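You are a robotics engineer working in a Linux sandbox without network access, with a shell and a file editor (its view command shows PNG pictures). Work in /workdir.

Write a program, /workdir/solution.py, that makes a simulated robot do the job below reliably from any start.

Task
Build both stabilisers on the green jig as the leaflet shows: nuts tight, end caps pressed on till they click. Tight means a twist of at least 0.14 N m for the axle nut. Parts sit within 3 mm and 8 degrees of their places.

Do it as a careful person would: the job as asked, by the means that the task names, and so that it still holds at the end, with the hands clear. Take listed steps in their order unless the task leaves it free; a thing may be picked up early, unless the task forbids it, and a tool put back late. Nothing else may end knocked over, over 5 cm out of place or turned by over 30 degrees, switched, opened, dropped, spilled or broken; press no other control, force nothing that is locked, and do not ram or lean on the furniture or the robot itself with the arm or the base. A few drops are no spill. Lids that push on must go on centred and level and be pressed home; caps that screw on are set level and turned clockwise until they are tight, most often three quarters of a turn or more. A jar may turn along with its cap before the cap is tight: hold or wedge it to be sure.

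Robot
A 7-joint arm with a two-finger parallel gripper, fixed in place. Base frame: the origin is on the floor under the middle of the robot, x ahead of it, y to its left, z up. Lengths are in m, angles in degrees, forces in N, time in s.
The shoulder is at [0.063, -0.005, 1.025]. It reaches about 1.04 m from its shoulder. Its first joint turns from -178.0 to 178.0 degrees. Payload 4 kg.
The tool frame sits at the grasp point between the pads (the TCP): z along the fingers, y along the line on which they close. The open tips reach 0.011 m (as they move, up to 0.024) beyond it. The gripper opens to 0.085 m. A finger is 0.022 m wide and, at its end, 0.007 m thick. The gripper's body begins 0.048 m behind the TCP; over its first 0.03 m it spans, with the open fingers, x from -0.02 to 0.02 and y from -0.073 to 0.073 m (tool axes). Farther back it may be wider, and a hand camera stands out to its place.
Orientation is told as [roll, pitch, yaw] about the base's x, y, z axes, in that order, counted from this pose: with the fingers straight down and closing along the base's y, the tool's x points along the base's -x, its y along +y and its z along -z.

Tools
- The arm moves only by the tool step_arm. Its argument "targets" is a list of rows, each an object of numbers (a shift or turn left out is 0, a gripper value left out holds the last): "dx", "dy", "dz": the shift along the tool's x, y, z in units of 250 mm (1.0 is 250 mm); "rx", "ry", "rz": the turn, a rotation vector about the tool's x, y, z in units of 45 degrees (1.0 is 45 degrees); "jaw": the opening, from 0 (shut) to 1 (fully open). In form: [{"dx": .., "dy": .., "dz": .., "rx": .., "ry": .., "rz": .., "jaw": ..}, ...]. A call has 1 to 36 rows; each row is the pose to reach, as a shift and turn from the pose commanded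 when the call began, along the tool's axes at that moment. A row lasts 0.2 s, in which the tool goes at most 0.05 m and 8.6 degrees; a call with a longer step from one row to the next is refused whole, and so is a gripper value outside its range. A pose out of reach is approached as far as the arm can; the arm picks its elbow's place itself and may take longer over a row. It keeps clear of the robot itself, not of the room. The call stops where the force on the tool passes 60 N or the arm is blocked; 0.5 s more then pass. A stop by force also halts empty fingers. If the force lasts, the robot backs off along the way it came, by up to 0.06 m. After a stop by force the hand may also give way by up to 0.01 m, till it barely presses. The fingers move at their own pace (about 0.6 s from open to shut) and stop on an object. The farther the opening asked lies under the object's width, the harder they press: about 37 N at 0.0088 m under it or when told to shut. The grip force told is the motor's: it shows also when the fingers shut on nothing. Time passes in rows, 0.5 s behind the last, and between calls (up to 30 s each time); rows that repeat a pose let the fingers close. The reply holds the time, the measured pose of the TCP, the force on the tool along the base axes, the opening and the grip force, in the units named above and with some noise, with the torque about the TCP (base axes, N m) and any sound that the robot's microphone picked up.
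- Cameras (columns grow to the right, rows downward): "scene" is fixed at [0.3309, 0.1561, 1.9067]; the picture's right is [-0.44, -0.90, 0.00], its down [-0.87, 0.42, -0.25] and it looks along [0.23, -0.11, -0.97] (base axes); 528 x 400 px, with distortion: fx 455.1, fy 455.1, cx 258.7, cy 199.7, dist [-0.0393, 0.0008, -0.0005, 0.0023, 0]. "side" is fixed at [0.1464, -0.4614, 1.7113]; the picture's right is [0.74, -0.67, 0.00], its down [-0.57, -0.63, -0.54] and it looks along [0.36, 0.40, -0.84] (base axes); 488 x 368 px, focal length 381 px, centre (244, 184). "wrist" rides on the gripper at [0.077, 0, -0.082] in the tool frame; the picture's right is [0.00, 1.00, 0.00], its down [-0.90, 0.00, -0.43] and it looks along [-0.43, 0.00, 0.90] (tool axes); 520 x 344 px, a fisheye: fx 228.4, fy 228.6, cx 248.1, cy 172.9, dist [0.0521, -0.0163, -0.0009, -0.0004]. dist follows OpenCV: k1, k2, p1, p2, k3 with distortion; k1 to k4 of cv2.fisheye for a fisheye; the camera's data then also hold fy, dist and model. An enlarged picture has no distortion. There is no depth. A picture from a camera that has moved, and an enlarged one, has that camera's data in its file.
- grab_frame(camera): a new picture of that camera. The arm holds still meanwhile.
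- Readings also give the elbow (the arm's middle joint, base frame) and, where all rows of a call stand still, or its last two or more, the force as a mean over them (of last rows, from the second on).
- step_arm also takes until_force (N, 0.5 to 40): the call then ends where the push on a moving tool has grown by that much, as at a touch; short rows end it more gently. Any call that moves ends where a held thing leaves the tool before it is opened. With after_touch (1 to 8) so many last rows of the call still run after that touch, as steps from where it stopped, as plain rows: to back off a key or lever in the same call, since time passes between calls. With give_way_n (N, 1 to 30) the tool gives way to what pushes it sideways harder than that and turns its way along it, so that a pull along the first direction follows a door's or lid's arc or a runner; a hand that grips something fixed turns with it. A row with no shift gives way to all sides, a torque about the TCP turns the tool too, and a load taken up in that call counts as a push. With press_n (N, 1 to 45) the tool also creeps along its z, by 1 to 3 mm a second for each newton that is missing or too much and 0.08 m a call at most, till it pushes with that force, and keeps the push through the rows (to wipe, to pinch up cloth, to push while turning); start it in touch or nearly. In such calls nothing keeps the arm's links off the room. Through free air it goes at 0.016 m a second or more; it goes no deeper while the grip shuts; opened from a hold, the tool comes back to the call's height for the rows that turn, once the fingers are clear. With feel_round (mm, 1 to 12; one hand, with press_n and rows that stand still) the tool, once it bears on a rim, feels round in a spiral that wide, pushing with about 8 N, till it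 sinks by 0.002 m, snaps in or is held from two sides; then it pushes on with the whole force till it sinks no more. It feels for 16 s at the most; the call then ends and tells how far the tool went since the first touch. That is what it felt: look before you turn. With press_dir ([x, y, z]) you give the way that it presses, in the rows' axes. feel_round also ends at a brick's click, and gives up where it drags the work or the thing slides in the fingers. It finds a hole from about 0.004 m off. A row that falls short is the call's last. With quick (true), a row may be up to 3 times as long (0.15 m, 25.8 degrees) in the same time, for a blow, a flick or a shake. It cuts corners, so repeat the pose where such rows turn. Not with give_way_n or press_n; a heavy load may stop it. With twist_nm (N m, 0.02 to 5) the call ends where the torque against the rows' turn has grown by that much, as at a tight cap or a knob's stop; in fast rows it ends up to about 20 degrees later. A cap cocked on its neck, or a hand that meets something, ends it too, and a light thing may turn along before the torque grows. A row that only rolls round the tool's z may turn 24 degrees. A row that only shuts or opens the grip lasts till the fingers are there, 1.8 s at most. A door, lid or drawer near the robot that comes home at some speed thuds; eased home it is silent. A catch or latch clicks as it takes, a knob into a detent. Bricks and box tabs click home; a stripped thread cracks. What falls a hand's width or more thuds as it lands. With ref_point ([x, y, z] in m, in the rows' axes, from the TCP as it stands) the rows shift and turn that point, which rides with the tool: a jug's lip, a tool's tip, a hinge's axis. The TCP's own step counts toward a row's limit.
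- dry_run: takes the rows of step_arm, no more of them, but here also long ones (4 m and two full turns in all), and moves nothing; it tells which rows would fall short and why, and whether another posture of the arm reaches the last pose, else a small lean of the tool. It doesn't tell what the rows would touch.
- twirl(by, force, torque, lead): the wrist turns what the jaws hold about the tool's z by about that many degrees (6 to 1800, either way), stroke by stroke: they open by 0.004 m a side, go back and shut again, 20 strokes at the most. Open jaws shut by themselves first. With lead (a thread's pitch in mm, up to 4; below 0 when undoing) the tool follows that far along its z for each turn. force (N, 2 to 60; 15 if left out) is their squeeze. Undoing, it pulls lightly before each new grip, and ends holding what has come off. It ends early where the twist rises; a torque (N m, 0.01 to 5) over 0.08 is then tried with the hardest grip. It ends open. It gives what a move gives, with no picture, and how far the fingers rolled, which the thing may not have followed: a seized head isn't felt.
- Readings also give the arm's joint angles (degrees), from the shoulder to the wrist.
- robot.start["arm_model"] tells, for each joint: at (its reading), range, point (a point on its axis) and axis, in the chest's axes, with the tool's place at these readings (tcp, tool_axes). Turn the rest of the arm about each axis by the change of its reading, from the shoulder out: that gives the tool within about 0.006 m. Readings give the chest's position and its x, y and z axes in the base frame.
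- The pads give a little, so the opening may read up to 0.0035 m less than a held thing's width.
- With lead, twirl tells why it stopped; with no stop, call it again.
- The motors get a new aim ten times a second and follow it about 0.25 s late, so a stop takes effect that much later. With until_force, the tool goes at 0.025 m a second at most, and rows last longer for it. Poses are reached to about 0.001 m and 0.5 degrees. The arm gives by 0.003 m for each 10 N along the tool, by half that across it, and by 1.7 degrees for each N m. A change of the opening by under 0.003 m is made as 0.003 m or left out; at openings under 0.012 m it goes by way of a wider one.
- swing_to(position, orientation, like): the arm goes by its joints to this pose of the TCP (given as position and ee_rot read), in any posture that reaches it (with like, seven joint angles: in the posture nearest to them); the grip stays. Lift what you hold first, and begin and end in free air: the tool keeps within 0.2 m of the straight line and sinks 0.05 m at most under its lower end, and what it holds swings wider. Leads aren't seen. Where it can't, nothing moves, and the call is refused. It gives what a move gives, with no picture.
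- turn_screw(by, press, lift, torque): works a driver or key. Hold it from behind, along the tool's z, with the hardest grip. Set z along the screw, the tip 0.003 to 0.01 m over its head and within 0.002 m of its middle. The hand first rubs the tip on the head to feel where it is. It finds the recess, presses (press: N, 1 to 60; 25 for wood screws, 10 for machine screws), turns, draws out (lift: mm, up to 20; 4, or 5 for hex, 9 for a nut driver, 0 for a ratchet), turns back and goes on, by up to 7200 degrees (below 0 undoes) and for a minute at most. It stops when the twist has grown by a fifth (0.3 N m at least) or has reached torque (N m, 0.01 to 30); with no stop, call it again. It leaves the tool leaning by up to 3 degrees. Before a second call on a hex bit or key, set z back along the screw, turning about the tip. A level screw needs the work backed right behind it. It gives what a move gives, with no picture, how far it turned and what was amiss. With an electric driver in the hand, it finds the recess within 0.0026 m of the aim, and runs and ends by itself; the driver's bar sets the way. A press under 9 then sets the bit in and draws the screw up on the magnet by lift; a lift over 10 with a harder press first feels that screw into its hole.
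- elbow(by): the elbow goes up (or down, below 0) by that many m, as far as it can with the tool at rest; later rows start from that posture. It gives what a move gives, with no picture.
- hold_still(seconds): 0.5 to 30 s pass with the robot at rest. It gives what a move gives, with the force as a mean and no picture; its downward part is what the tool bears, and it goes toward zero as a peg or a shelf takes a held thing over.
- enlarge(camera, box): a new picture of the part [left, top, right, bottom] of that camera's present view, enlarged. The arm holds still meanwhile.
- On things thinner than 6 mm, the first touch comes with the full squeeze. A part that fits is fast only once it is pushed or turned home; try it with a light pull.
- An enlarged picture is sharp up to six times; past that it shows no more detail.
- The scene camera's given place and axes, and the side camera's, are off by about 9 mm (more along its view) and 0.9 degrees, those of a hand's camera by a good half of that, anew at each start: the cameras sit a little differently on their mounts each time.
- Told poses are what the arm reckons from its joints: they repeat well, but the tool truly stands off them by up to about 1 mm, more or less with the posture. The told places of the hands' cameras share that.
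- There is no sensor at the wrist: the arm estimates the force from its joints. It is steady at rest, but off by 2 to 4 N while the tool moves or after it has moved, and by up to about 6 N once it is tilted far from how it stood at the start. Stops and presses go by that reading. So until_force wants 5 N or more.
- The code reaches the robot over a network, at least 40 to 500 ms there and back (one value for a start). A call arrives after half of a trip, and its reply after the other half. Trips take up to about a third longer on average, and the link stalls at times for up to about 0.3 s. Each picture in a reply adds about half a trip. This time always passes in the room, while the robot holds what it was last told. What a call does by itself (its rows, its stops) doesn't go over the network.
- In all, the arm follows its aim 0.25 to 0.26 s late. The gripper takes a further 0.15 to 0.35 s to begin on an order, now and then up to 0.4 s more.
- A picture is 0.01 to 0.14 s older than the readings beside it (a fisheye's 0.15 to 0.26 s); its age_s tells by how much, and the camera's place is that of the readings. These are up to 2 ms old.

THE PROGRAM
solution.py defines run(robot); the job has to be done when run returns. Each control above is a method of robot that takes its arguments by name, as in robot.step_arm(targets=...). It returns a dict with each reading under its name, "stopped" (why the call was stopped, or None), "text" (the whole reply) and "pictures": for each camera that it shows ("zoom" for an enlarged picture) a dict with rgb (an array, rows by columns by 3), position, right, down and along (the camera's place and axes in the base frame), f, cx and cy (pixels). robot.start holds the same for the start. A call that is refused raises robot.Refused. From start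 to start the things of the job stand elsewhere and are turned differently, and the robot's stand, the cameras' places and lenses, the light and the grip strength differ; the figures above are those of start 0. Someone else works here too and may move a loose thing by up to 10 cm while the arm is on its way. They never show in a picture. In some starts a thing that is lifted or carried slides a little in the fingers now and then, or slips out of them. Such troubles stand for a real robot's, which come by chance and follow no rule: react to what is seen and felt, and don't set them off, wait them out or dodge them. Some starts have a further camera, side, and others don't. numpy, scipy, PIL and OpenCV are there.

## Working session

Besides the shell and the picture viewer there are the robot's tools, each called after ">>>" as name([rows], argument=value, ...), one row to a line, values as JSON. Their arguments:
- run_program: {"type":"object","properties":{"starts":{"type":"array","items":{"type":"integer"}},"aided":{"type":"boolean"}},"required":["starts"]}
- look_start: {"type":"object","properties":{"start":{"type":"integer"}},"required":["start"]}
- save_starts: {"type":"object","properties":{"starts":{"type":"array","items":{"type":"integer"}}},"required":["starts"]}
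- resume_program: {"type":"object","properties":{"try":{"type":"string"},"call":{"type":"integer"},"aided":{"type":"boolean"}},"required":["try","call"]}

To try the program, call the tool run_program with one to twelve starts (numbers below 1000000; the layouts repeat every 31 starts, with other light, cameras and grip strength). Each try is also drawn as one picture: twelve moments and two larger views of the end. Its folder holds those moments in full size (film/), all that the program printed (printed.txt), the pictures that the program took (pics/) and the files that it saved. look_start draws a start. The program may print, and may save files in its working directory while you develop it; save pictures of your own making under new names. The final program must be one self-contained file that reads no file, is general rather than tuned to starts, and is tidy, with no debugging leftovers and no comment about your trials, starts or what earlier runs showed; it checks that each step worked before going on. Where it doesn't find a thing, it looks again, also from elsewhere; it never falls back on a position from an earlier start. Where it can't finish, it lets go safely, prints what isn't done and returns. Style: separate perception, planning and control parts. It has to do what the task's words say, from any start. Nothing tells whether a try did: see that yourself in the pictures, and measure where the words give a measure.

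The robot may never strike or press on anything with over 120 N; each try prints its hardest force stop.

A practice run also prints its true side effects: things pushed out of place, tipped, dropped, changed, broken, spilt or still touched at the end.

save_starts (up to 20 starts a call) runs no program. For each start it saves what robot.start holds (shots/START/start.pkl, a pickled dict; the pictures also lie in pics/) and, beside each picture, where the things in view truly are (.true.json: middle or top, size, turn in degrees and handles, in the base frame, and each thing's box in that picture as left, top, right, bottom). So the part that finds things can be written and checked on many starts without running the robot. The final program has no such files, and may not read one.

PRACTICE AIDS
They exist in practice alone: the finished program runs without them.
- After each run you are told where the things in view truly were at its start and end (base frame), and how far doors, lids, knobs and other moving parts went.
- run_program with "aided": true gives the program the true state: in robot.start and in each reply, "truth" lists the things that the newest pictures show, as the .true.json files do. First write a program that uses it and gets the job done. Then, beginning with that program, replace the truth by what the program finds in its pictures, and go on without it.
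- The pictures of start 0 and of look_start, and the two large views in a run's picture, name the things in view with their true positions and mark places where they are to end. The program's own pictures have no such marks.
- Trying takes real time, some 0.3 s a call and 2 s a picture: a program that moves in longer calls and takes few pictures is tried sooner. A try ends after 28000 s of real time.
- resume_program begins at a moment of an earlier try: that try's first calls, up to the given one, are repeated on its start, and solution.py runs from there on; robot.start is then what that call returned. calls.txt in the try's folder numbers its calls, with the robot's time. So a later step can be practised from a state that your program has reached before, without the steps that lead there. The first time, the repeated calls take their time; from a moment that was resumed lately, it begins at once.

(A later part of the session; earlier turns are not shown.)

>>> run_program(starts=[20,21,22,23,24,25,26,27,28,29,30])

```text
start 20: the program ran to its end; ended at 1378 s after 672 calls; force stops 0; side effects: none; picture: runs/033_start20/film.png
truly, at the start (base frame, m): stabiliser jig middle [0.665, 0.17, 0.818], turned -90.0 degrees; axle bolt middle [0.59, 0.445, 0.796], turned 130.0 degrees; brass bush middle [0.548, 0.54, 0.771], turned -85.0 degrees; stabiliser wheel middle [0.548, 0.67, 0.77], turned 16.0 degrees; wide washer middle [0.602, 0.493, 0.762], turned -85.0 degrees; wide washer middle [0.553, 0.488, 0.762], turned -85.0 degrees; spacer middle [0.816, 0.422, 0.746], turned 29.0 degrees; cranked bracket middle [0.57, 0.395, 0.796], turned -85.0 degrees; axle bolt middle [0.417, -0.159, 0.784], turned 9.0 degrees; brass bush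 middle [0.553, -0.179, 0.771], turned -91.0 degrees; stabiliser wheel middle [0.477, -0.325, 0.77], turned -105.0 degrees; wide washer middle [0.604, -0.128, 0.762], turned -91.0 degrees; wide washer middle [0.554, -0.127, 0.762], turned -91.0 degrees; spacer middle [0.471, 0.167, 0.746], turned -82.0 degrees; cranked bracket middle [0.565, -0.032, 0.796], turned -91.0 degrees; axle nut middle [0.544, 0.439, 0.757], turned -177.0 degrees
truly, at the end (base frame, m): stabiliser jig middle [0.665, 0.17, 0.818], turned -90.0 degrees; axle bolt middle [0.618, 0.242, 0.807], turned 25.0 degrees; brass bush middle [0.618, 0.243, 0.79], turned -120.0 degrees; stabiliser wheel middle [0.618, 0.243, 0.79], turned -67.0 degrees; wide washer middle [0.618, 0.243, 0.811], turned -48.0 degrees; wide washer middle [0.618, 0.243, 0.829], turned -90.0 degrees; spacer middle [0.618, 0.242, 0.818], turned -55.0 degrees; cranked bracket middle [0.685, 0.243, 0.856], turned -90.0 degrees; axle bolt middle [0.618, 0.098, 0.807], turned 26.0 degrees; brass bush middle [0.618, 0.098, 0.79], turned -60.0 degrees; stabiliser wheel middle [0.617, 0.099, 0.79], turned -58.0 degrees; wide washer middle [0.618, 0.099, 0.829], turned -69.0 degrees; spacer middle [0.618, 0.098, 0.818], turned -97.0 degrees; cranked bracket middle [0.686, 0.099, 0.856], turned -90.0 degrees; axle nut middle [0.618, 0.242, 0.835], turned 126.0 degrees; end cap middle [0.618, 0.242, 0.851], turned 13.0 degrees
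Trying again: the bracket slipped out of the fingers.
Trying again: the bracket is not on the jig.
Both stabilisers are built.

start 21: the program ran to its end; ended at 1464 s after 657 calls; force stops 0; side effects: none; picture: runs/033_start21/film.png
truly, at the start (base frame, m): stabiliser jig middle [0.421, 0.449, 0.818], turned -45.0 degrees; axle bolt middle [0.235, 0.636, 0.784], turned 179.0 degrees; brass bush middle [0.093, 0.611, 0.771], turned -44.0 degrees; stabiliser wheel middle [-0.051, 0.622, 0.769], turned -117.0 degrees; wide washer middle [0.165, 0.612, 0.762], turned -44.0 degrees; wide washer middle [0.131, 0.575, 0.762], turned -44.0 degrees; spacer middle [0.279, 0.299, 0.746], turned 144.0 degrees; cranked bracket middle [0.206, 0.516, 0.796], turned -44.0 degrees; axle bolt middle [0.462, 0.045, 0.784], turned 144.0 degrees; brass bush middle [0.583, 0.112, 0.771], turned -47.0 degrees; stabiliser wheel middle [0.614, 0.0, 0.77], turned 172.0 degrees; wide washer middle [0.585, 0.184, 0.762], turned -47.0 degrees; wide washer middle [0.548, 0.15, 0.762], turned -47.0 degrees; spacer middle [0.37, 0.163, 0.746], turned 49.0 degrees; cranked bracket middle [0.49, 0.226, 0.796], turned -47.0 degrees; axle nut middle [0.071, 0.443, 0.745], turned 171.0 degrees
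truly, at the end (base frame, m): stabiliser jig middle [0.421, 0.449, 0.818], turned -45.0 degrees; axle bolt middle [0.337, 0.467, 0.807], turned 131.0 degrees; brass bush middle [0.336, 0.467, 0.79], turned -82.0 degrees; stabiliser wheel middle [0.337, 0.466, 0.79], turned -146.0 degrees; wide washer middle [0.337, 0.466, 0.811], turned 167.0 degrees; wide washer middle [0.336, 0.467, 0.829], turned -51.0 degrees; spacer middle [0.337, 0.467, 0.818], turned -172.0 degrees; cranked bracket middle [0.384, 0.515, 0.856], turned -45.0 degrees; axle bolt middle [0.438, 0.365, 0.807], turned -169.0 degrees; brass bush middle [0.439, 0.365, 0.79], turned -23.0 degrees; stabiliser wheel middle [0.439, 0.365, 0.79], turned -147.0 degrees; wide washer middle [0.438, 0.365, 0.811], turned -25.0 degrees; wide washer middle [0.438, 0.365, 0.829], turned -29.0 degrees; spacer middle [0.438, 0.365, 0.818], turned 59.0 degrees; cranked bracket middle [0.486, 0.413, 0.856], turned -45.0 degrees; axle nut middle [0.337, 0.467, 0.835], turned -127.0 degrees
Trying again: the wheel slipped out of the fingers.
Trying again: the wheel is not on the jig.
Trying again: the washer slipped out of the fingers.
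Trying again: the fingers missed the washer.
Both stabilisers are built.

start 22: the program ran to its end; ended at 1366 s after 623 calls; force stops 0; side effects: none; picture: runs/033_start22/film.png
truly, at the start (base frame, m): stabiliser jig middle [0.615, 0.02, 0.818], turned -90.0 degrees; axle bolt middle [0.597, 0.439, 0.784], turned -22.0 degrees; brass bush middle [0.495, 0.367, 0.771], turned -90.0 degrees; stabiliser wheel middle [0.495, 0.455, 0.77], turned -90.0 degrees; wide washer middle [0.545, 0.315, 0.762], turned -90.0 degrees; wide washer middle [0.495, 0.315, 0.762], turned -90.0 degrees; spacer middle [0.383, 0.387, 0.746], turned 94.0 degrees; cranked bracket middle [0.504, 0.22, 0.796], turned -90.0 degrees; axle bolt middle [0.375, -0.349, 0.784], turned 174.0 degrees; brass bush middle [0.502, -0.332, 0.771], turned -92.0 degrees; stabiliser wheel middle [0.435, -0.487, 0.77], turned -143.0 degrees; wide washer middle [0.554, -0.281, 0.762], turned -92.0 degrees; wide washer middle [0.504, -0.28, 0.762], turned -92.0 degrees; spacer middle [0.449, -0.292, 0.758], turned 93.0 degrees; cranked bracket middle [0.516, -0.185, 0.796], turned -92.0 degrees; axle nut middle [0.372, 0.342, 0.745], turned -162.0 degrees
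truly, at the end (base frame, m): stabiliser jig middle [0.615, 0.02, 0.818], turned -90.0 degrees; axle bolt middle [0.568, 0.092, 0.807], turned -35.0 degrees; brass bush middle [0.568, 0.092, 0.79], turned -141.0 degrees; stabiliser wheel middle [0.568, 0.092, 0.79], turned -133.0 degrees; wide washer middle [0.568, 0.093, 0.811], turned -84.0 degrees; wide washer middle [0.568, 0.093, 0.829], turned -105.0 degrees; spacer middle [0.568, 0.092, 0.818], turned 70.0 degrees; cranked bracket middle [0.636, 0.093, 0.856], turned -90.0 degrees; axle bolt middle [0.568, -0.052, 0.807], turned -155.0 degrees; brass bush middle [0.568, -0.052, 0.79], turned -59.0 degrees; stabiliser wheel middle [0.568, -0.052, 0.79], turned -60.0 degrees; wide washer middle [0.568, -0.051, 0.811], turned -85.0 degrees; wide washer middle [0.568, -0.052, 0.829], turned -104.0 degrees; spacer middle [0.568, -0.052, 0.818], turned -174.0 degrees; cranked bracket middle [0.636, -0.052, 0.856], turned -91.0 degrees; axle nut middle [0.568, 0.092, 0.835], turned 116.0 degrees
Both stabilisers are built.

start 23: the program ran to its end; ended at 1496 s after 667 calls; force stops 0; side effects: none; picture: runs/033_start23/film.png
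truly, at the start (base frame, m): stabiliser jig middle [0.456, 0.484, 0.818], turned -45.0 degrees; axle bolt middle [0.298, 0.681, 0.748], turned -13.0 degrees; brass bush middle [0.135, 0.64, 0.771], turned -45.0 degrees; stabiliser wheel middle [0.077, 0.739, 0.77], turned 170.0 degrees; wide washer middle [0.207, 0.639, 0.762], turned -45.0 degrees; wide washer middle [0.171, 0.603, 0.762], turned -45.0 degrees; spacer middle [0.248, 0.412, 0.746], turned -62.0 degrees; cranked bracket middle [0.245, 0.542, 0.796], turned -45.0 degrees; axle bolt middle [0.373, 0.256, 0.784], turned -20.0 degrees; brass bush middle [0.622, 0.157, 0.771], turned -44.0 degrees; stabiliser wheel middle [0.73, 0.026, 0.768], turned 31.0 degrees; wide washer middle [0.619, 0.229, 0.762], turned -44.0 degrees; wide washer middle [0.584, 0.193, 0.762], turned -44.0 degrees; spacer middle [0.51, 0.103, 0.746], turned -121.0 degrees; cranked bracket middle [0.521, 0.265, 0.796], turned -44.0 degrees; axle nut middle [0.08, 0.544, 0.745], turned -25.0 degrees
truly, at the end (base frame, m): stabiliser jig middle [0.456, 0.484, 0.818], turned -45.0 degrees; axle bolt middle [0.372, 0.502, 0.807], turned 10.0 degrees; brass bush middle [0.372, 0.502, 0.79], turned -78.0 degrees; stabiliser wheel middle [0.371, 0.503, 0.79], turned 48.0 degrees; wide washer middle [0.372, 0.503, 0.811], turned -60.0 degrees; wide washer middle [0.372, 0.502, 0.829], turned -53.0 degrees; spacer middle [0.371, 0.503, 0.818], turned -75.0 degrees; cranked bracket middle [0.42, 0.55, 0.856], turned -45.0 degrees; axle bolt middle [0.474, 0.4, 0.807], turned 10.0 degrees; brass bush middle [0.473, 0.401, 0.79], turned -45.0 degrees; stabiliser wheel middle [0.473, 0.401, 0.79], turned 70.0 degrees; wide washer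 middle [0.474, 0.4, 0.811], turned -33.0 degrees; wide washer middle [0.473, 0.4, 0.829], turned -48.0 degrees; spacer middle [0.474, 0.401, 0.818], turned -102.0 degrees; cranked bracket middle [0.522, 0.448, 0.856], turned -46.0 degrees; axle nut middle [0.372, 0.502, 0.835], turned -81.0 degrees
Trying again: the bush is stuck above its seat.
Trying again: the wheel slipped out of the fingers.
Trying again: the wheel is not on the jig.
Trying again: the nut slipped out of the fingers.
Trying again: the nut is not on the jig.
Both stabilisers are built.

start 24: the program ran to its end; ended at 1466 s after 604 calls; force stops 0; side effects: none; picture: runs/033_start24/film.png
truly, at the start (base frame, m): stabiliser jig middle [0.421, 0.449, 0.818], turned -45.0 degrees; axle bolt middle [0.242, 0.677, 0.784], turned -117.0 degrees; brass bush middle [0.066, 0.606, 0.771], turned -42.0 degrees; stabiliser wheel middle [-0.027, 0.658, 0.77], turned 83.0 degrees; wide washer middle [0.138, 0.608, 0.762], turned -42.0 degrees; wide washer middle [0.105, 0.571, 0.762], turned -42.0 degrees; spacer middle [0.059, 0.554, 0.758], turned 58.0 degrees; cranked bracket middle [0.181, 0.514, 0.796], turned -42.0 degrees; axle bolt middle [0.46, 0.076, 0.784], turned -170.0 degrees; brass bush middle [0.585, 0.123, 0.771], turned -44.0 degrees; stabiliser wheel middle [0.648, 0.061, 0.77], turned -44.0 degrees; wide washer middle [0.583, 0.195, 0.762], turned -44.0 degrees; wide washer middle [0.548, 0.159, 0.762], turned -44.0 degrees; spacer middle [0.361, 0.214, 0.746], turned 54.0 degrees; cranked bracket middle [0.487, 0.232, 0.796], turned -44.0 degrees; axle nut middle [0.127, 0.536, 0.757], turned -86.0 degrees
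truly, at the end (base frame, m): stabiliser jig middle [0.421, 0.449, 0.818], turned -45.0 degrees; axle bolt middle [0.337, 0.467, 0.807], turned -109.0 degrees; brass bush middle [0.337, 0.467, 0.79], turned -72.0 degrees; stabiliser wheel middle [0.337, 0.466, 0.79], turned 35.0 degrees; wide washer middle [0.337, 0.467, 0.811], turned -54.0 degrees; wide washer middle [0.337, 0.467, 0.829], turned -49.0 degrees; spacer middle [0.337, 0.466, 0.818], turned -30.0 degrees; cranked bracket middle [0.384, 0.515, 0.856], turned -45.0 degrees; axle bolt middle [0.438, 0.365, 0.807], turned -109.0 degrees; brass bush middle [0.438, 0.365, 0.79], turned 3.0 degrees; stabiliser wheel middle [0.438, 0.365, 0.79], turned -13.0 degrees; wide washer middle [0.438, 0.365, 0.811], turned -51.0 degrees; wide washer middle [0.438, 0.365, 0.829], turned -20.0 degrees; spacer middle [0.438, 0.365, 0.818], turned 56.0 degrees; cranked bracket middle [0.486, 0.413, 0.856], turned -45.0 degrees; axle nut middle [0.337, 0.467, 0.835], turned -130.0 degrees
Both stabilisers are built.

start 25: the program ran to its end; ended at 1255 s after 563 calls; force stops 0; side effects: none; picture: runs/033_start25/film.png
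truly, at the start (base frame, m): stabiliser jig middle [0.456, 0.414, 0.818], turned -45.0 degrees; axle bolt middle [0.08, 0.484, 0.784], turned -26.0 degrees; brass bush middle [0.126, 0.574, 0.771], turned -45.0 degrees; stabiliser wheel middle [0.09, 0.694, 0.77], turned -139.0 degrees; wide washer middle [0.198, 0.573, 0.762], turned -45.0 degrees; wide washer middle [0.163, 0.537, 0.762], turned -45.0 degrees; spacer middle [0.032, 0.503, 0.746], turned -43.0 degrees; cranked bracket middle [0.236, 0.477, 0.796], turned -45.0 degrees; axle bolt middle [0.485, 0.04, 0.784], turned 162.0 degrees; brass bush middle [0.617, 0.083, 0.771], turned -45.0 degrees; stabiliser wheel middle [0.699, -0.049, 0.77], turned 114.0 degrees; wide washer middle [0.615, 0.156, 0.762], turned -45.0 degrees; wide washer middle [0.58, 0.12, 0.762], turned -45.0 degrees; spacer middle [0.412, 0.257, 0.746], turned 102.0 degrees; cranked bracket middle [0.519, 0.194, 0.796], turned -45.0 degrees; axle nut middle [0.308, 0.212, 0.745], turned 19.0 degrees
truly, at the end (base frame, m): stabiliser jig middle [0.456, 0.414, 0.818], turned -45.0 degrees; axle bolt middle [0.372, 0.431, 0.807], turned -50.0 degrees; brass bush middle [0.372, 0.431, 0.79], turned -76.0 degrees; stabiliser wheel middle [0.372, 0.431, 0.79], turned 180.0 degrees; wide washer middle [0.372, 0.431, 0.811], turned -49.0 degrees; wide washer middle [0.372, 0.431, 0.829], turned -42.0 degrees; spacer middle [0.371, 0.431, 0.818], turned -38.0 degrees; cranked bracket middle [0.42, 0.479, 0.856], turned -46.0 degrees; axle bolt middle [0.474, 0.33, 0.807], turned -170.0 degrees; brass bush middle [0.474, 0.329, 0.79], turned -27.0 degrees; stabiliser wheel middle [0.474, 0.329, 0.79], turned 155.0 degrees; wide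 washer middle [0.474, 0.329, 0.811], turned -28.0 degrees; wide washer middle [0.473, 0.329, 0.829], turned -53.0 degrees; spacer middle [0.473, 0.329, 0.818], turned 111.0 degrees; cranked bracket middle [0.522, 0.377, 0.856], turned -45.0 degrees; axle nut middle [0.372, 0.431, 0.835], turned -20.0 degrees
Both stabilisers are built.

start 26: the program ran to its end; ended at 1454 s after 578 calls; force stops 0; side effects: none; picture: runs/033_start26/film.png
truly, at the start (base frame, m): stabiliser jig middle [0.456, 0.414, 0.818], turned -45.0 degrees; axle bolt middle [0.255, 0.354, 0.784], turned -114.0 degrees; brass bush middle [0.133, 0.571, 0.771], turned -44.0 degrees; stabiliser wheel middle [0.025, 0.718, 0.767], turned -128.0 degrees; wide washer middle [0.205, 0.571, 0.762], turned -44.0 degrees; wide washer middle [0.17, 0.535, 0.762], turned -44.0 degrees; spacer middle [-0.002, 0.547, 0.746], turned 46.0 degrees; cranked bracket middle [0.245, 0.476, 0.796], turned -44.0 degrees; axle bolt middle [0.418, 0.166, 0.784], turned -162.0 degrees; brass bush middle [0.62, 0.073, 0.771], turned -47.0 degrees; stabiliser wheel middle [0.723, -0.055, 0.769], turned 124.0 degrees; wide washer middle [0.621, 0.145, 0.762], turned -47.0 degrees; wide washer middle [0.584, 0.111, 0.762], turned -47.0 degrees; spacer middle [0.369, 0.185, 0.746], turned 167.0 degrees; cranked bracket middle [0.526, 0.186, 0.796], turned -47.0 degrees; axle nut middle [0.319, 0.667, 0.745], turned 35.0 degrees
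truly, at the end (base frame, m): stabiliser jig middle [0.456, 0.414, 0.818], turned -45.0 degrees; axle bolt middle [0.372, 0.431, 0.807], turned -170.0 degrees; brass bush middle [0.372, 0.431, 0.79], turned -64.0 degrees; stabiliser wheel middle [0.372, 0.431, 0.79], turned -135.0 degrees; wide washer middle [0.372, 0.432, 0.811], turned -69.0 degrees; wide washer middle [0.372, 0.432, 0.829], turned -56.0 degrees; spacer middle [0.372, 0.431, 0.818], turned 55.0 degrees; cranked bracket middle [0.42, 0.479, 0.856], turned -46.0 degrees; axle bolt middle [0.474, 0.33, 0.807], turned -109.0 degrees; brass bush middle [0.474, 0.329, 0.79], turned -25.0 degrees; stabiliser wheel middle [0.474, 0.329, 0.79], turned -122.0 degrees; wide washer middle [0.474, 0.329, 0.811], turned -31.0 degrees; wide washer middle [0.474, 0.329, 0.829], turned -25.0 degrees; spacer middle [0.473, 0.329, 0.818], turned 168.0 degrees; cranked bracket middle [0.521, 0.378, 0.856], turned -44.0 degrees; axle nut middle [0.372, 0.431, 0.835], turned -10.0 degrees
Trying again: the fingers missed the cap.
Both stabilisers are built.

start 27: the program ran to its end; ended at 1052 s after 474 calls; force stops 0; side effects: none; picture: runs/033_start27/film.png
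truly, at the start (base frame, m): stabiliser jig middle [0.565, 0.12, 0.818], turned -90.0 degrees; axle bolt middle [0.581, 0.562, 0.774], turned 28.0 degrees; brass bush middle [0.461, 0.459, 0.771], turned -90.0 degrees; stabiliser wheel middle [0.428, 0.581, 0.77], turned 78.0 degrees; wide washer middle [0.51, 0.407, 0.762], turned -90.0 degrees; wide washer middle [0.46, 0.407, 0.762], turned -90.0 degrees; spacer middle [0.699, 0.396, 0.746], turned -164.0 degrees; cranked bracket middle [0.469, 0.312, 0.796], turned -90.0 degrees; axle bolt middle [0.319, -0.213, 0.784], turned -108.0 degrees; brass bush middle [0.452, -0.225, 0.771], turned -93.0 degrees; stabiliser wheel middle [0.423, -0.358, 0.77], turned 95.0 degrees; wide washer middle [0.505, -0.176, 0.762], turned -93.0 degrees; wide washer middle [0.455, -0.173, 0.762], turned -93.0 degrees; spacer middle [0.397, 0.117, 0.746], turned -174.0 degrees; cranked bracket middle [0.469, -0.079, 0.796], turned -93.0 degrees; axle nut middle [0.356, 0.223, 0.745], turned -143.0 degrees
truly, at the end (base frame, m): stabiliser jig middle [0.565, 0.12, 0.818], turned -90.0 degrees; axle bolt middle [0.581, 0.564, 0.773], turned 0.0 degrees; brass bush middle [0.46, 0.459, 0.771], turned -90.0 degrees; stabiliser wheel middle [0.428, 0.581, 0.77], turned 78.0 degrees; wide washer middle [0.51, 0.407, 0.762], turned -90.0 degrees; wide washer middle [0.46, 0.407, 0.762], turned -90.0 degrees; spacer middle [0.699, 0.396, 0.746], turned -164.0 degrees; cranked bracket middle [0.469, 0.312, 0.796], turned -90.0 degrees; axle bolt middle [0.319, -0.213, 0.784], turned -108.0 degrees; brass bush middle [0.452, -0.225, 0.771], turned -93.0 degrees; stabiliser wheel middle [0.423, -0.358, 0.77], turned 95.0 degrees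; wide washer middle [0.505, -0.176, 0.762], turned -93.0 degrees; wide washer middle [0.455, -0.173, 0.762], turned -93.0 degrees; spacer middle [0.397, 0.117, 0.746], turned -174.0 degrees; cranked bracket middle [0.469, -0.079, 0.796], turned -93.0 degrees; axle nut middle [0.356, 0.223, 0.745], turned -143.0 degrees
Trying again: the fingers missed the bolt.
Trying again: the fingers missed the bolt.
Trying again: the fingers missed the bolt.
Trying again: the fingers missed the bolt.
Trying again: the bolt is no longer where it was seen.
Trying again: the bolt is no longer where it was seen.
Trying again: the bolt is no longer where it was seen.
Trying again: the fingers missed the bolt.
Trying again: the fingers missed the bolt.
Trying again: the fingers missed the bolt.
Trying again: the bolt is no longer where it was seen.
Trying again: the bolt is no longer where it was seen.
Trying again: the fingers missed the bolt.
Trying again: the fingers missed the bolt.
Trying again: the fingers missed the bolt.
Stopped, because too many tries went wrong.
Not done: left bolt, right bolt, left bush, right bush, left wheel, right wheel, left washer, right washer, left spacer, right spacer, left bracket, right bracket, left washer, right washer, left nut, right nut, left cap, right cap

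start 28: the program ran to its end; ended at 1359 s after 585 calls; force stops 0; side effects: none; picture: runs/033_start28/film.png
truly, at the start (base frame, m): stabiliser jig middle [0.421, 0.52, 0.818], turned -45.0 degrees; axle bolt middle [0.166, 0.479, 0.784], turned -108.0 degrees; brass bush middle [0.097, 0.679, 0.771], turned -46.0 degrees; stabiliser wheel middle [-0.02, 0.762, 0.77], turned -27.0 degrees; wide washer middle [0.169, 0.676, 0.762], turned -46.0 degrees; wide washer middle [0.133, 0.641, 0.762], turned -46.0 degrees; spacer middle [0.242, 0.477, 0.746], turned 82.0 degrees; cranked bracket middle [0.205, 0.579, 0.796], turned -46.0 degrees; axle bolt middle [0.371, 0.226, 0.784], turned 55.0 degrees; brass bush middle [0.581, 0.189, 0.771], turned -45.0 degrees; stabiliser wheel middle [0.686, 0.043, 0.767], turned 137.0 degrees; wide washer middle [0.58, 0.262, 0.762], turned -45.0 degrees; wide washer middle [0.544, 0.226, 0.762], turned -45.0 degrees; spacer middle [0.515, 0.083, 0.746], turned -29.0 degrees; cranked bracket middle [0.484, 0.3, 0.796], turned -45.0 degrees; axle nut middle [0.224, 0.641, 0.757], turned -11.0 degrees
truly, at the end (base frame, m): stabiliser jig middle [0.421, 0.52, 0.818], turned -45.0 degrees; axle bolt middle [0.337, 0.537, 0.807], turned -110.0 degrees; brass bush middle [0.337, 0.538, 0.79], turned -76.0 degrees; stabiliser wheel middle [0.337, 0.537, 0.79], turned -117.0 degrees; wide washer middle [0.336, 0.537, 0.811], turned -33.0 degrees; wide washer middle [0.337, 0.538, 0.829], turned -46.0 degrees; spacer middle [0.337, 0.538, 0.818], turned 81.0 degrees; cranked bracket middle [0.385, 0.585, 0.856], turned -45.0 degrees; axle bolt middle [0.438, 0.436, 0.807], turned 10.0 degrees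; brass bush middle [0.439, 0.435, 0.79], turned -22.0 degrees; stabiliser wheel middle [0.439, 0.435, 0.79], turned -112.0 degrees; wide washer middle [0.438, 0.436, 0.829], turned -42.0 degrees; spacer middle [0.439, 0.435, 0.818], turned 2.0 degrees; cranked bracket middle [0.487, 0.483, 0.856], turned -45.0 degrees; axle nut middle [0.337, 0.537, 0.835], turned -77.0 degrees; end cap middle [0.337, 0.537, 0.851], turned -146.0 degrees
Trying again: the fingers missed the wheel.
Both stabilisers are built.

start 29: the program ran to its end; ended at 1262 s after 484 calls; force stops 0; side effects: st bolt0 on the floor; picture: runs/033_start29/film.png
truly, at the start (base frame, m): stabiliser jig middle [0.456, 0.484, 0.818], turned -45.0 degrees; axle bolt middle [0.007, 0.592, 0.748], turned -47.0 degrees; brass bush middle [0.125, 0.664, 0.771], turned -41.0 degrees; stabiliser wheel middle [0.026, 0.794, 0.769], turned 176.0 degrees; wide washer middle [0.197, 0.667, 0.762], turned -41.0 degrees; wide washer middle [0.165, 0.63, 0.762], turned -41.0 degrees; spacer middle [0.27, 0.4, 0.746], turned 92.0 degrees; cranked bracket middle [0.242, 0.574, 0.796], turned -41.0 degrees; axle bolt middle [0.553, 0.023, 0.784], turned 19.0 degrees; brass bush middle [0.617, 0.154, 0.771], turned -45.0 degrees; stabiliser wheel middle [0.679, 0.092, 0.77], turned -45.0 degrees; wide washer middle [0.615, 0.226, 0.762], turned -45.0 degrees; wide washer middle [0.58, 0.191, 0.762], turned -45.0 degrees; spacer middle [0.457, 0.157, 0.746], turned 73.0 degrees; cranked bracket middle [0.519, 0.264, 0.796], turned -45.0 degrees; axle nut middle [0.318, 0.729, 0.745], turned -2.0 degrees
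truly, at the end (base frame, m): stabiliser jig middle [0.456, 0.484, 0.818], turned -45.0 degrees; axle bolt middle [-0.146, 0.45, 0.009], turned -49.0 degrees; brass bush middle [0.125, 0.664, 0.771], turned -41.0 degrees; stabiliser wheel middle [0.026, 0.794, 0.769], turned 176.0 degrees; wide washer middle [0.197, 0.667, 0.762], turned -41.0 degrees; wide washer middle [0.165, 0.63, 0.762], turned -41.0 degrees; spacer middle [0.27, 0.4, 0.746], turned 92.0 degrees; cranked bracket middle [0.242, 0.574, 0.796], turned -41.0 degrees; axle bolt middle [0.553, 0.023, 0.784], turned 19.0 degrees; brass bush middle [0.617, 0.154, 0.771], turned -45.0 degrees; stabiliser wheel middle [0.679, 0.092, 0.77], turned -45.0 degrees; spacer middle [0.457, 0.157, 0.746], turned 73.0 degrees; cranked bracket middle [0.519, 0.264, 0.796], turned -45.0 degrees; axle nut middle [0.318, 0.729, 0.745], turned -2.0 degrees; end cap middle [0.078, 0.532, 0.749], turned 161.0 degrees; end cap middle [0.379, 0.206, 0.749], turned 108.0 degrees
Trying again: the bolt slipped out of the fingers.
Trying again: the bolt is no longer where it was seen.
Trying again: the bolt is no longer where it was seen.
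Trying again: the bolt is no longer where it was seen.
Trying again: the bolt is no longer where it was seen.
Trying again: the bolt is no longer where it was seen.
Trying again: the bolt is no longer where it was seen.
Trying again: the bolt is no longer where it was seen.
Trying again: the bolt is no longer where it was seen.
Trying again: the bolt is no longer where it was seen.
Trying again: the bolt is no longer where it was seen.
Trying again: the bolt is no longer where it was seen.
Trying again: the bolt is no longer where it was seen.
Trying again: the bolt is no longer where it was seen.
Trying again: the bolt is no longer where it was seen.
Stopped, because too many tries went wrong.
Not done: left bolt, right bolt, left bush, right bush, left wheel, right wheel, left washer, right washer, left spacer, right spacer, left bracket, right bracket, left washer, right washer, left nut, right nut, left cap, right cap

start 30: the program ran to its end; ended at 1282 s after 600 calls; force stops 0; side effects: none; picture: runs/033_start30/film.png
truly, at the start (base frame, m): stabiliser jig middle [0.456, 0.484, 0.818], turned -45.0 degrees; axle bolt middle [0.28, 0.709, 0.784], turned 14.0 degrees; brass bush middle [0.124, 0.654, 0.771], turned -47.0 degrees; stabiliser wheel middle [0.018, 0.73, 0.77], turned 47.0 degrees; wide washer middle [0.197, 0.651, 0.762], turned -47.0 degrees; wide washer middle [0.16, 0.616, 0.762], turned -47.0 degrees; spacer middle [0.3, 0.375, 0.746], turned -108.0 degrees; cranked bracket middle [0.232, 0.553, 0.796], turned -47.0 degrees; axle bolt middle [0.728, 0.022, 0.784], turned -120.0 degrees; brass bush middle [0.617, 0.154, 0.771], turned -45.0 degrees; stabiliser wheel middle [0.679, 0.092, 0.77], turned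 -45.0 degrees; wide washer middle [0.615, 0.226, 0.762], turned -45.0 degrees; wide washer middle [0.58, 0.191, 0.762], turned -45.0 degrees; spacer middle [0.396, 0.323, 0.746], turned -118.0 degrees; cranked bracket middle [0.519, 0.264, 0.796], turned -45.0 degrees; axle nut middle [-0.019, 0.625, 0.745], turned -91.0 degrees
truly, at the end (base frame, m): stabiliser jig middle [0.456, 0.484, 0.818], turned -45.0 degrees; axle bolt middle [0.372, 0.502, 0.807], turned 10.0 degrees; brass bush middle [0.372, 0.502, 0.79], turned -66.0 degrees; stabiliser wheel middle [0.372, 0.501, 0.79], turned -11.0 degrees; wide washer middle [0.372, 0.502, 0.811], turned -56.0 degrees; wide washer middle [0.372, 0.502, 0.829], turned -33.0 degrees; spacer middle [0.372, 0.502, 0.818], turned -110.0 degrees; cranked bracket middle [0.42, 0.55, 0.856], turned -45.0 degrees; axle bolt middle [0.474, 0.4, 0.807], turned -110.0 degrees; brass bush middle [0.474, 0.4, 0.79], turned 5.0 degrees; stabiliser wheel middle [0.474, 0.4, 0.79], turned -12.0 degrees; wide washer middle [0.474, 0.4, 0.829], turned -38.0 degrees; spacer middle [0.474, 0.4, 0.818], turned -98.0 degrees; cranked bracket middle [0.522, 0.448, 0.856], turned -45.0 degrees; axle nut middle [0.372, 0.502, 0.835], turned 166.0 degrees; end cap middle [0.372, 0.502, 0.851], turned -143.0 degrees
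Trying again: the nut slipped out of the fingers.
Both stabilisers are built.
```

```bash
cd /workdir; cp solution.py tmp/sol033_clean.py; ls runs/033_start27 runs/033_start27/pics | head -90; sed -n 1,110p runs/033_start27/calls.txt | cut -c1-200
```

```text
runs/033_start27:
calls.txt
film
film.png
pics
printed.txt
solution.py

runs/033_start27/pics:
000_scene.json
000_scene.png
000_side.json
000_side.png
000_wrist.json
000_wrist.png
006_zoom.json
006_zoom.png
010_zoom.json
010_zoom.png
014_zoom.json
014_zoom.png
017_zoom.json
017_zoom.png
018_zoom.json
018_zoom.png
022_zoom.json
022_zoom.png
025_zoom.json
025_zoom.png
029_zoom.json
029_zoom.png
030_zoom.json
030_zoom.png
034_zoom.json
034_zoom.png
037_zoom.json
037_zoom.png
038_zoom.json
038_zoom.png
042_zoom.json
042_zoom.png
043_zoom.json
043_zoom.png
046_zoom.json
046_zoom.png
047_zoom.json
047_zoom.png
051_zoom.json
051_zoom.png
052_zoom.json
052_zoom.png
055_zoom.json
055_zoom.png
056_zoom.json
056_zoom.png
060_zoom.json
060_zoom.png
061_zoom.json
061_zoom.png
064_zoom.json
064_zoom.png
065_zoom.json
065_zoom.png
069_zoom.json
069_zoom.png
072_zoom.json
072_zoom.png
082_zoom.json
082_zoom.png
083_zoom.json
083_zoom.png
087_zoom.json
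087_zoom.png
090_zoom.json
090_zoom.png
101_zoom.json
101_zoom.png
102_zoom.json
102_zoom.png
105_zoom.json
105_zoom.png
106_zoom.json
106_zoom.png
109_zoom.json
109_zoom.png
110_zoom.json
110_zoom.png
114_zoom.json
114_zoom.png
115_zoom.json
1 0.8 s step_arm
2 8.7 s swing_to
3 10.2 s step_arm
4 11.3 s hold_still
5 11.5 s enlarge
6 14.1 s step_arm
7 15.2 s hold_still
8 15.3 s enlarge
9 18.9 s step_arm
10 20.0 s hold_still
11 20.1 s enlarge
12 23.1 s step_arm
13 24.2 s hold_still
14 24.3 s enlarge
15 24.5 s enlarge
16 27.6 s step_arm
17 28.7 s hold_still
18 28.8 s enlarge
19 30.4 s step_arm
20 31.5 s hold_still
21 31.6 s enlarge
22 34.6 s step_arm
23 35.7 s hold_still
24 35.8 s enlarge
25 36.0 s enlarge
26 39.0 s step_arm
27 40.1 s hold_still
28 40.2 s enlarge
29 43.6 s step_arm
30 44.7 s hold_still
31 44.8 s enlarge
32 45.0 s enlarge
33 46.7 s step_arm
34 47.8 s hold_still
35 47.9 s enlarge
36 48.1 s enlarge
37 49.8 s step_arm
38 51.0 s hold_still
39 51.1 s enlarge
40 51.3 s enlarge
41 53.1 s step_arm
42 54.2 s hold_still
43 54.4 s enlarge
44 54.6 s enlarge
45 56.3 s step_arm
46 57.4 s hold_still
47 57.6 s enlarge
48 57.8 s enlarge
49 59.5 s step_arm
50 60.6 s hold_still
51 60.8 s enlarge
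52 60.9 s enlarge
53 62.5 s step_arm
54 63.6 s hold_still
55 63.7 s enlarge
56 63.9 s enlarge
57 96.9 s step_arm
58 98.0 s hold_still
59 98.1 s enlarge
60 100.7 s step_arm
61 101.8 s hold_still
62 101.9 s enlarge
63 118.3 s step_arm
64 121.6 s step_arm
65 122.7 s step_arm
66 123.5 s step_arm
67 124.9 s step_arm
68 126.8 s step_arm
69 127.9 s hold_still
70 128.0 s enlarge
71 128.2 s enlarge
72 141.3 s step_arm
73 142.4 s hold_still
74 142.5 s enlarge
75 145.1 s step_arm
76 146.2 s hold_still
77 146.3 s enlarge
78 162.5 s step_arm
79 165.8 s step_arm
80 167.2 s step_arm
81 168.1 s step_arm
82 168.9 s step_arm
83 170.5 s step_arm
84 176.4 s step_arm
85 177.5 s hold_still
86 177.7 s enlarge
87 177.8 s enlarge
88 179.7 s step_arm
89 180.8 s hold_still
90 180.9 s enlarge
91 181.2 s enlarge
92 183.1 s step_arm
93 184.2 s hold_still
94 184.3 s enlarge
95 184.4 s enlarge
96 186.2 s step_arm
97 187.3 s hold_still
98 187.4 s enlarge
99 187.6 s enlarge
100 189.3 s step_arm
101 190.5 s hold_still
102 190.6 s enlarge
103 190.8 s enlarge
104 192.5 s step_arm
105 193.6 s hold_still
106 193.7 s enlarge
107 193.9 s enlarge
108 195.4 s step_arm
109 196.6 s hold_still
110 196.7 s enlarge
```

View /workdir/runs/033_start27/film.png

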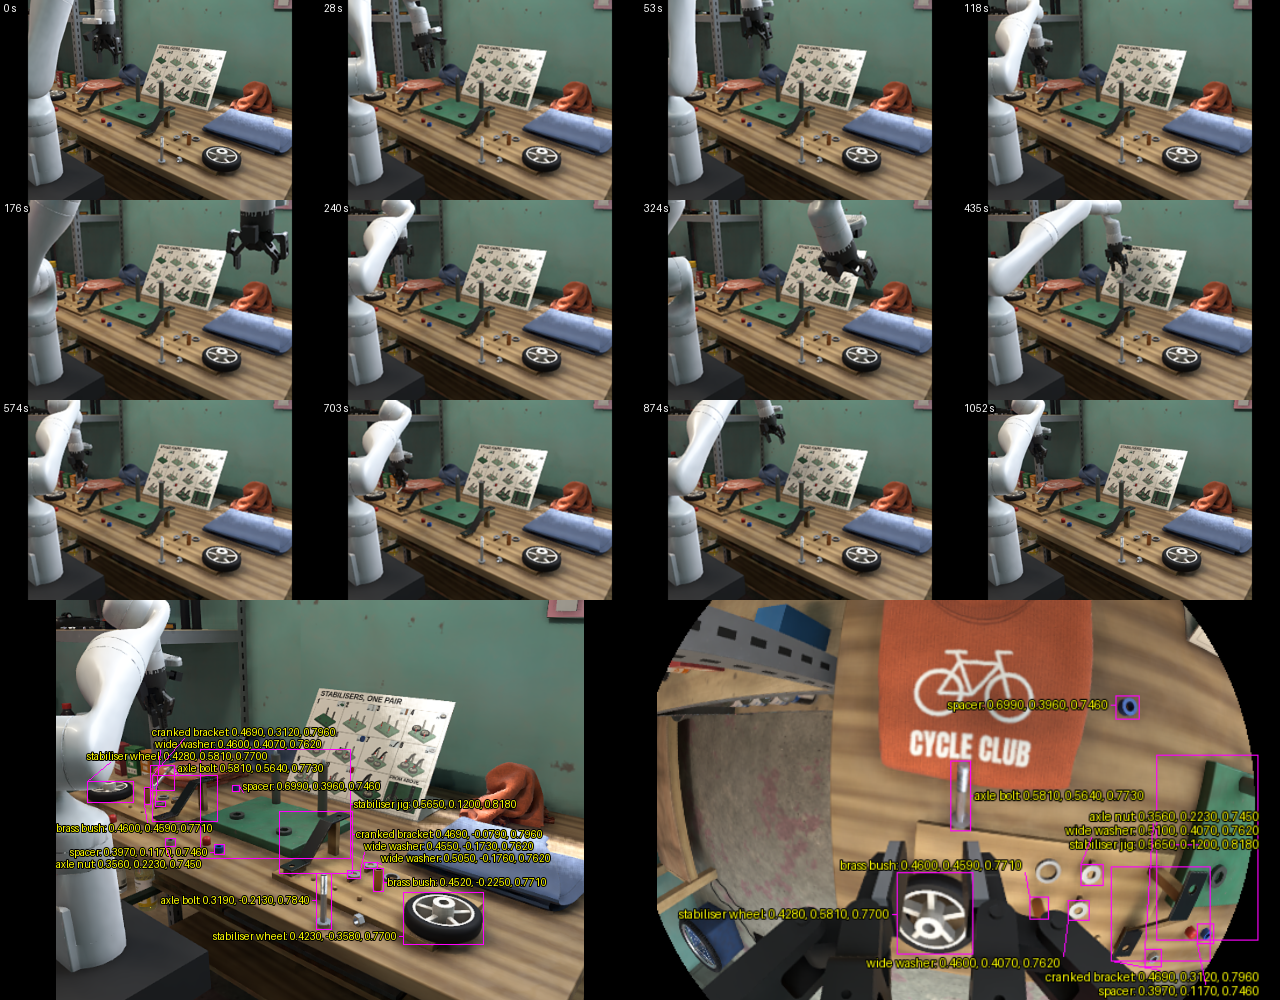

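```bash
cd /workdir; python - <<'P'
from PIL import Image
import glob
fs=[f'runs/033_start27/pics/{n}_zoom.png' for n in ['069','072','082','083','087','090']]
ims=[Image.open(f).convert('RGB') for f in fs]
print([i.size for i in ims])
W=Image.new('RGB',(1500,1000))
for k,i in enumerate(ims):
    i.thumbnail((500,500)); W.paste(i,((k%3)*500,(k//3)*500))
W.save('tmp/s27_a.png')
P
cat exp/devhead.py; cat tools/show.py; cat tools/ev.py | head -60
```

```text
[(520, 520), (520, 520), (520, 520), (520, 520), (520, 520), (520, 520)]

import pickle as _pk, time as _time, sys as _sys, re as _re, traceback as _tb
_LOG=open('log.txt','w'); _T0=_time.time(); _VF=open('views.pkl','wb'); _EF=open('events.pkl','wb')
np.set_printoptions(precision=1,suppress=True,linewidth=200)
class _S: t=0; n=0; call=0; cell=None
def log(*a): print(f'[{_time.time()-_T0:.0f} t{_S.t:.0f} c{_S.call} v{_S.n-1}]',*[f'{x:.2f}' if isinstance(x,(float,np.floating)) else x for x in a],file=_LOG,flush=True)
def _ev(**k): _pk.dump(k,_EF); _EF.flush()
def _snap(sc): return dict(jig=sc.jig,boards=[(1 if s is board_shape(1) else -1,p) for s,p in sc.boards],spots=sc.spots,clutter=np.float32(sc.clutter),loose=[(p.kind.name,p.pose) for p in sc.loose],fitted=[(p.kind.name,p.pose) for p in sc.fitted],stations=[(s.name,s.socket,s.tip) for s in sc.stations])
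def _j(p): return placed(inverse(_S.cell.scene.jig),p)
def _rel(a,b): return np.r_[b[:3,3]-a[:3,3],motion_values(b@inverse(a))[3:]]
def _wrap(owner,name,after,before=None):
    f=owner[name] if isinstance(owner,dict) else getattr(owner,name)
    def _w(*a,**k):
        b=before(*a,**k) if before else None
        r=f(*a,**k)
        if after: after(r,b,*a,**k)
        return r
    owner.__setitem__(name,_w) if isinstance(owner,dict) else setattr(owner,name,_w)
def _a(v,b,self,*a):
    f=_sys._getframe(2)
    while f.f_code.co_name in('look','<lambda>','_w','look_at'): f=f.f_back
    v.n=_S.n; _S.n+=1; _S.call+=1; c=_S.cell
    _pk.dump(dict(pose=v.pose,tool=v.tool,focal=v.focal,centre=v.centre,tag=f.f_code.co_name,args=a,opening=self.arm.opening,joints=self.arm.joints,corr=self.correction,mount=self.given_mount,gains=self.gains,call=_S.call,scene=_snap(c.scene)),_VF); _VF.flush()
_wrap(Camera,'look',_a)
def _a(r,b,self,reply):
    self.squeeze=reply['finger_force']; _S.t=reply['t']; _S.call+=hasattr(self,'_commanded')
    x=' | '.join(l for l in reply['text'].split('\n') if not l.startswith(('t:','position','ee_rot','elbow','chest','joint','wrist_force','moment','grip_width','finger_force','mean force','pictures')))
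    if x and hasattr(self,'_commanded'): log('   said:',x[:260],self.force,'op',self.opening)
_wrap(Arm,'_read',_a)
_wrap(Cell,'__init__',None,lambda self,r: setattr(_S,'cell',self))
_wrap(Cell,'unwind',lambda r,b,s: log('unwind',b,s.arm.joints),lambda s:s.arm.joints)
_wrap(Arm,'raise_elbow',lambda r,b,s: log('elbow',b,s.joints),lambda s:s.joints)
_wrap(Arm,'wiggle',lambda r,b,s,p,ra,tw: log('   wiggle',ra,tw,'dz',s.pose[2,3]-b,s.force),lambda s,*a:s.pose[2,3])
_wrap(Arm,'dab',lambda r,b,s,g,l: log('   wiggle dab','dz',s.pose[2,3]-b,s.force),lambda s,*a:s.pose[2,3])
G=globals()
_wrap(G,'calibrate',lambda r,b,s: log('cal',len(s),motion_values(r[0]),10*r[1],r[3]))
def _pp(p): return f"{p.kind.name} {p.score:.2f}"+(f"/t{tilt_of(p.pose):.0f}" if tilt_of(p.pose)>3 else '')+f"@{','.join(str(int(x)) for x in _j(p.middle)[:2])}"
_wrap(G,'find_parts',lambda r,b,v,*a: log('found',len(v),'views',len(r),' '.join(map(_pp,r))))
def _a(r,b,views,part,*a): log(' pinpoint',_pp(r),'z',_j(r.pose[:3,3])[2],r.middle-part.middle); _ev(what='pinpoint',views=[v.n for v in views],kind=r.kind.name,guess=part.pose,pose=r.pose,score=r.score)
_wrap(G,'pinpoint',_a)
def _a(r,b,view,kind,e,*a): views=[view]; T=inverse(views[0].tool); log(' held',kind.name,r.score,_rel(T@e,T@r.pose)); _ev(what='held',views=[v.n for v in views],kind=kind.name,guess=e,pose=r.pose,score=r.score)
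_wrap(G,'find_held',_a)
def _a(r,b,view,kind,e,*a): log(' onbolt',kind.name,r.score,_rel(e,r.pose)); _ev(what='onbolt',views=[view.n],kind=kind.name,guess=e,pose=r.pose,score=r.score)
_wrap(G,'find_on_bolt',_a)
_wrap(G,'turned_to_head',lambda r,b,v,p,*a: log('  head',heading((inverse(p)@r)[:3,0])))
def _a(r,b,views,shape,pose,*a,**k):
    if shape in (BOLT_TIP,SOCKET) and _S.cell.scene.stations:
        n='tip' if shape is BOLT_TIP else 'socket'; log('  '+n,r[0],min(((r[1]-s.socket)[:2,3] for s in _S.cell.scene.stations),key=norm)); _ev(what=n,views=[v.n for v in views],kind=n,guess=pose,pose=r[1],score=r[0])
_wrap(G,'refine',_a)
_wrap(Handler,'pick',lambda r,b,s,p: log(' picked lean',s.held.lean,s.held.part[:3,3],'op',s.arm.opening,s.arm.squeeze,s.arm.joints))
_wrap(Handler,'set_down',lambda r,b,s: log(' set down',_pp(s.scene.loose[-1])))
_wrap(Handler,'let_go',None,lambda s,o,*a,**k: s.held and log('  let go at',_j((s.arm.pose@s.held.part)[:3,3]),'tilt',tilt_of(s.arm.pose@s.held.part),s.arm.force))
_wrap(Builder,'enter',lambda r,b,s,t,*a: log('  enter',r,(s.arm.pose@s.held.part-t@s.held.part)[:3,3],s.arm.force))
_wrap(Arm,'twirl',lambda r,b,s,a,t: log('  twirled',a,t,r))
_wrap(Builder,'fit',None,lambda s,k,h,st: log('FIT',k.name,st.name))
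Mishap.__init__=lambda s,m: log('MISHAP',m)
GiveUp.__init__=lambda s,m: log('GIVEUP',m)
_run=run
def run(robot):
    try: _run(robot)
    except BaseException: log('CRASH',_tb.format_exc()); raise SystemExit('crashed, see log.txt') from None
    log('END')
_wrap(Planner,'push',lambda r,b,s,p: log(' push',_pp(p),r and (_j(r[0][:3,3]),_j(r[1][:3,3]),r[2],round(180-tilt_of(r[0])))))
_wrap(G,'find_jig',lambda r,b,v: log('jig',None if r is None else (r[:3,3],round(heading(r[:3,0]),1))))
exec(open('/workdir/tools/dev.py').read())
import re
# show.py pattern scale cols run[:a:b]...   raw views
pat,k,cols=sys.argv[1],float(sys.argv[2]),int(sys.argv[3]); ims=[]
for r in sys.argv[4:]:
    r,*ab=r.split(':'); ab=[int(x) for x in ab] or [0,9999]; V=loadrun(r)
    for i in range(ab[0],min(ab[-1]+1,len(V))):
        if re.search(pat,V.D[i]['tag']):
            v=V[i]; im=cv2.resize(overlay(v,[]),None,fx=k,fy=k,interpolation=cv2.INTER_AREA); cv2.putText(im,f'{r[-3:]} {i} {v.tag}',(3,14),0,.45,(0,255,255),1); ims.append(im)
sheet(ims,'/workdir/tmp/a.png',cols)
exec(open('/workdir/tools/dev.py').read())
import re
# ev.py 'what kind' scale cols run[:a:b]...   fitted overlays
pat,k,cols=sys.argv[1],float(sys.argv[2]),int(sys.argv[3]); ims=[]
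SH={'tip':BOLT_TIP,'socket':SOCKET,**{n:x.shape for n,x in KINDS.items()}}
for r in sys.argv[4:]:
    r,*ab=r.split(':'); ab=[int(x) for x in ab] or [0,9999]; V=loadrun(r)
    for e in V.events():
        if re.search(pat,e['what']+' '+e['kind']) and ab[0]<=e['views'][-1]<=ab[-1]:
            for i in e['views']:
                ims.append(overlay(V[i],[(SH[e['kind']],e['pose'])],k,f"{r[-3:]} {i} {e['what']} {e['score']:.2f} t{tilt_of(e['pose']):.0f}"))
sheet(ims,'/workdir/tmp/a.png',cols)
```

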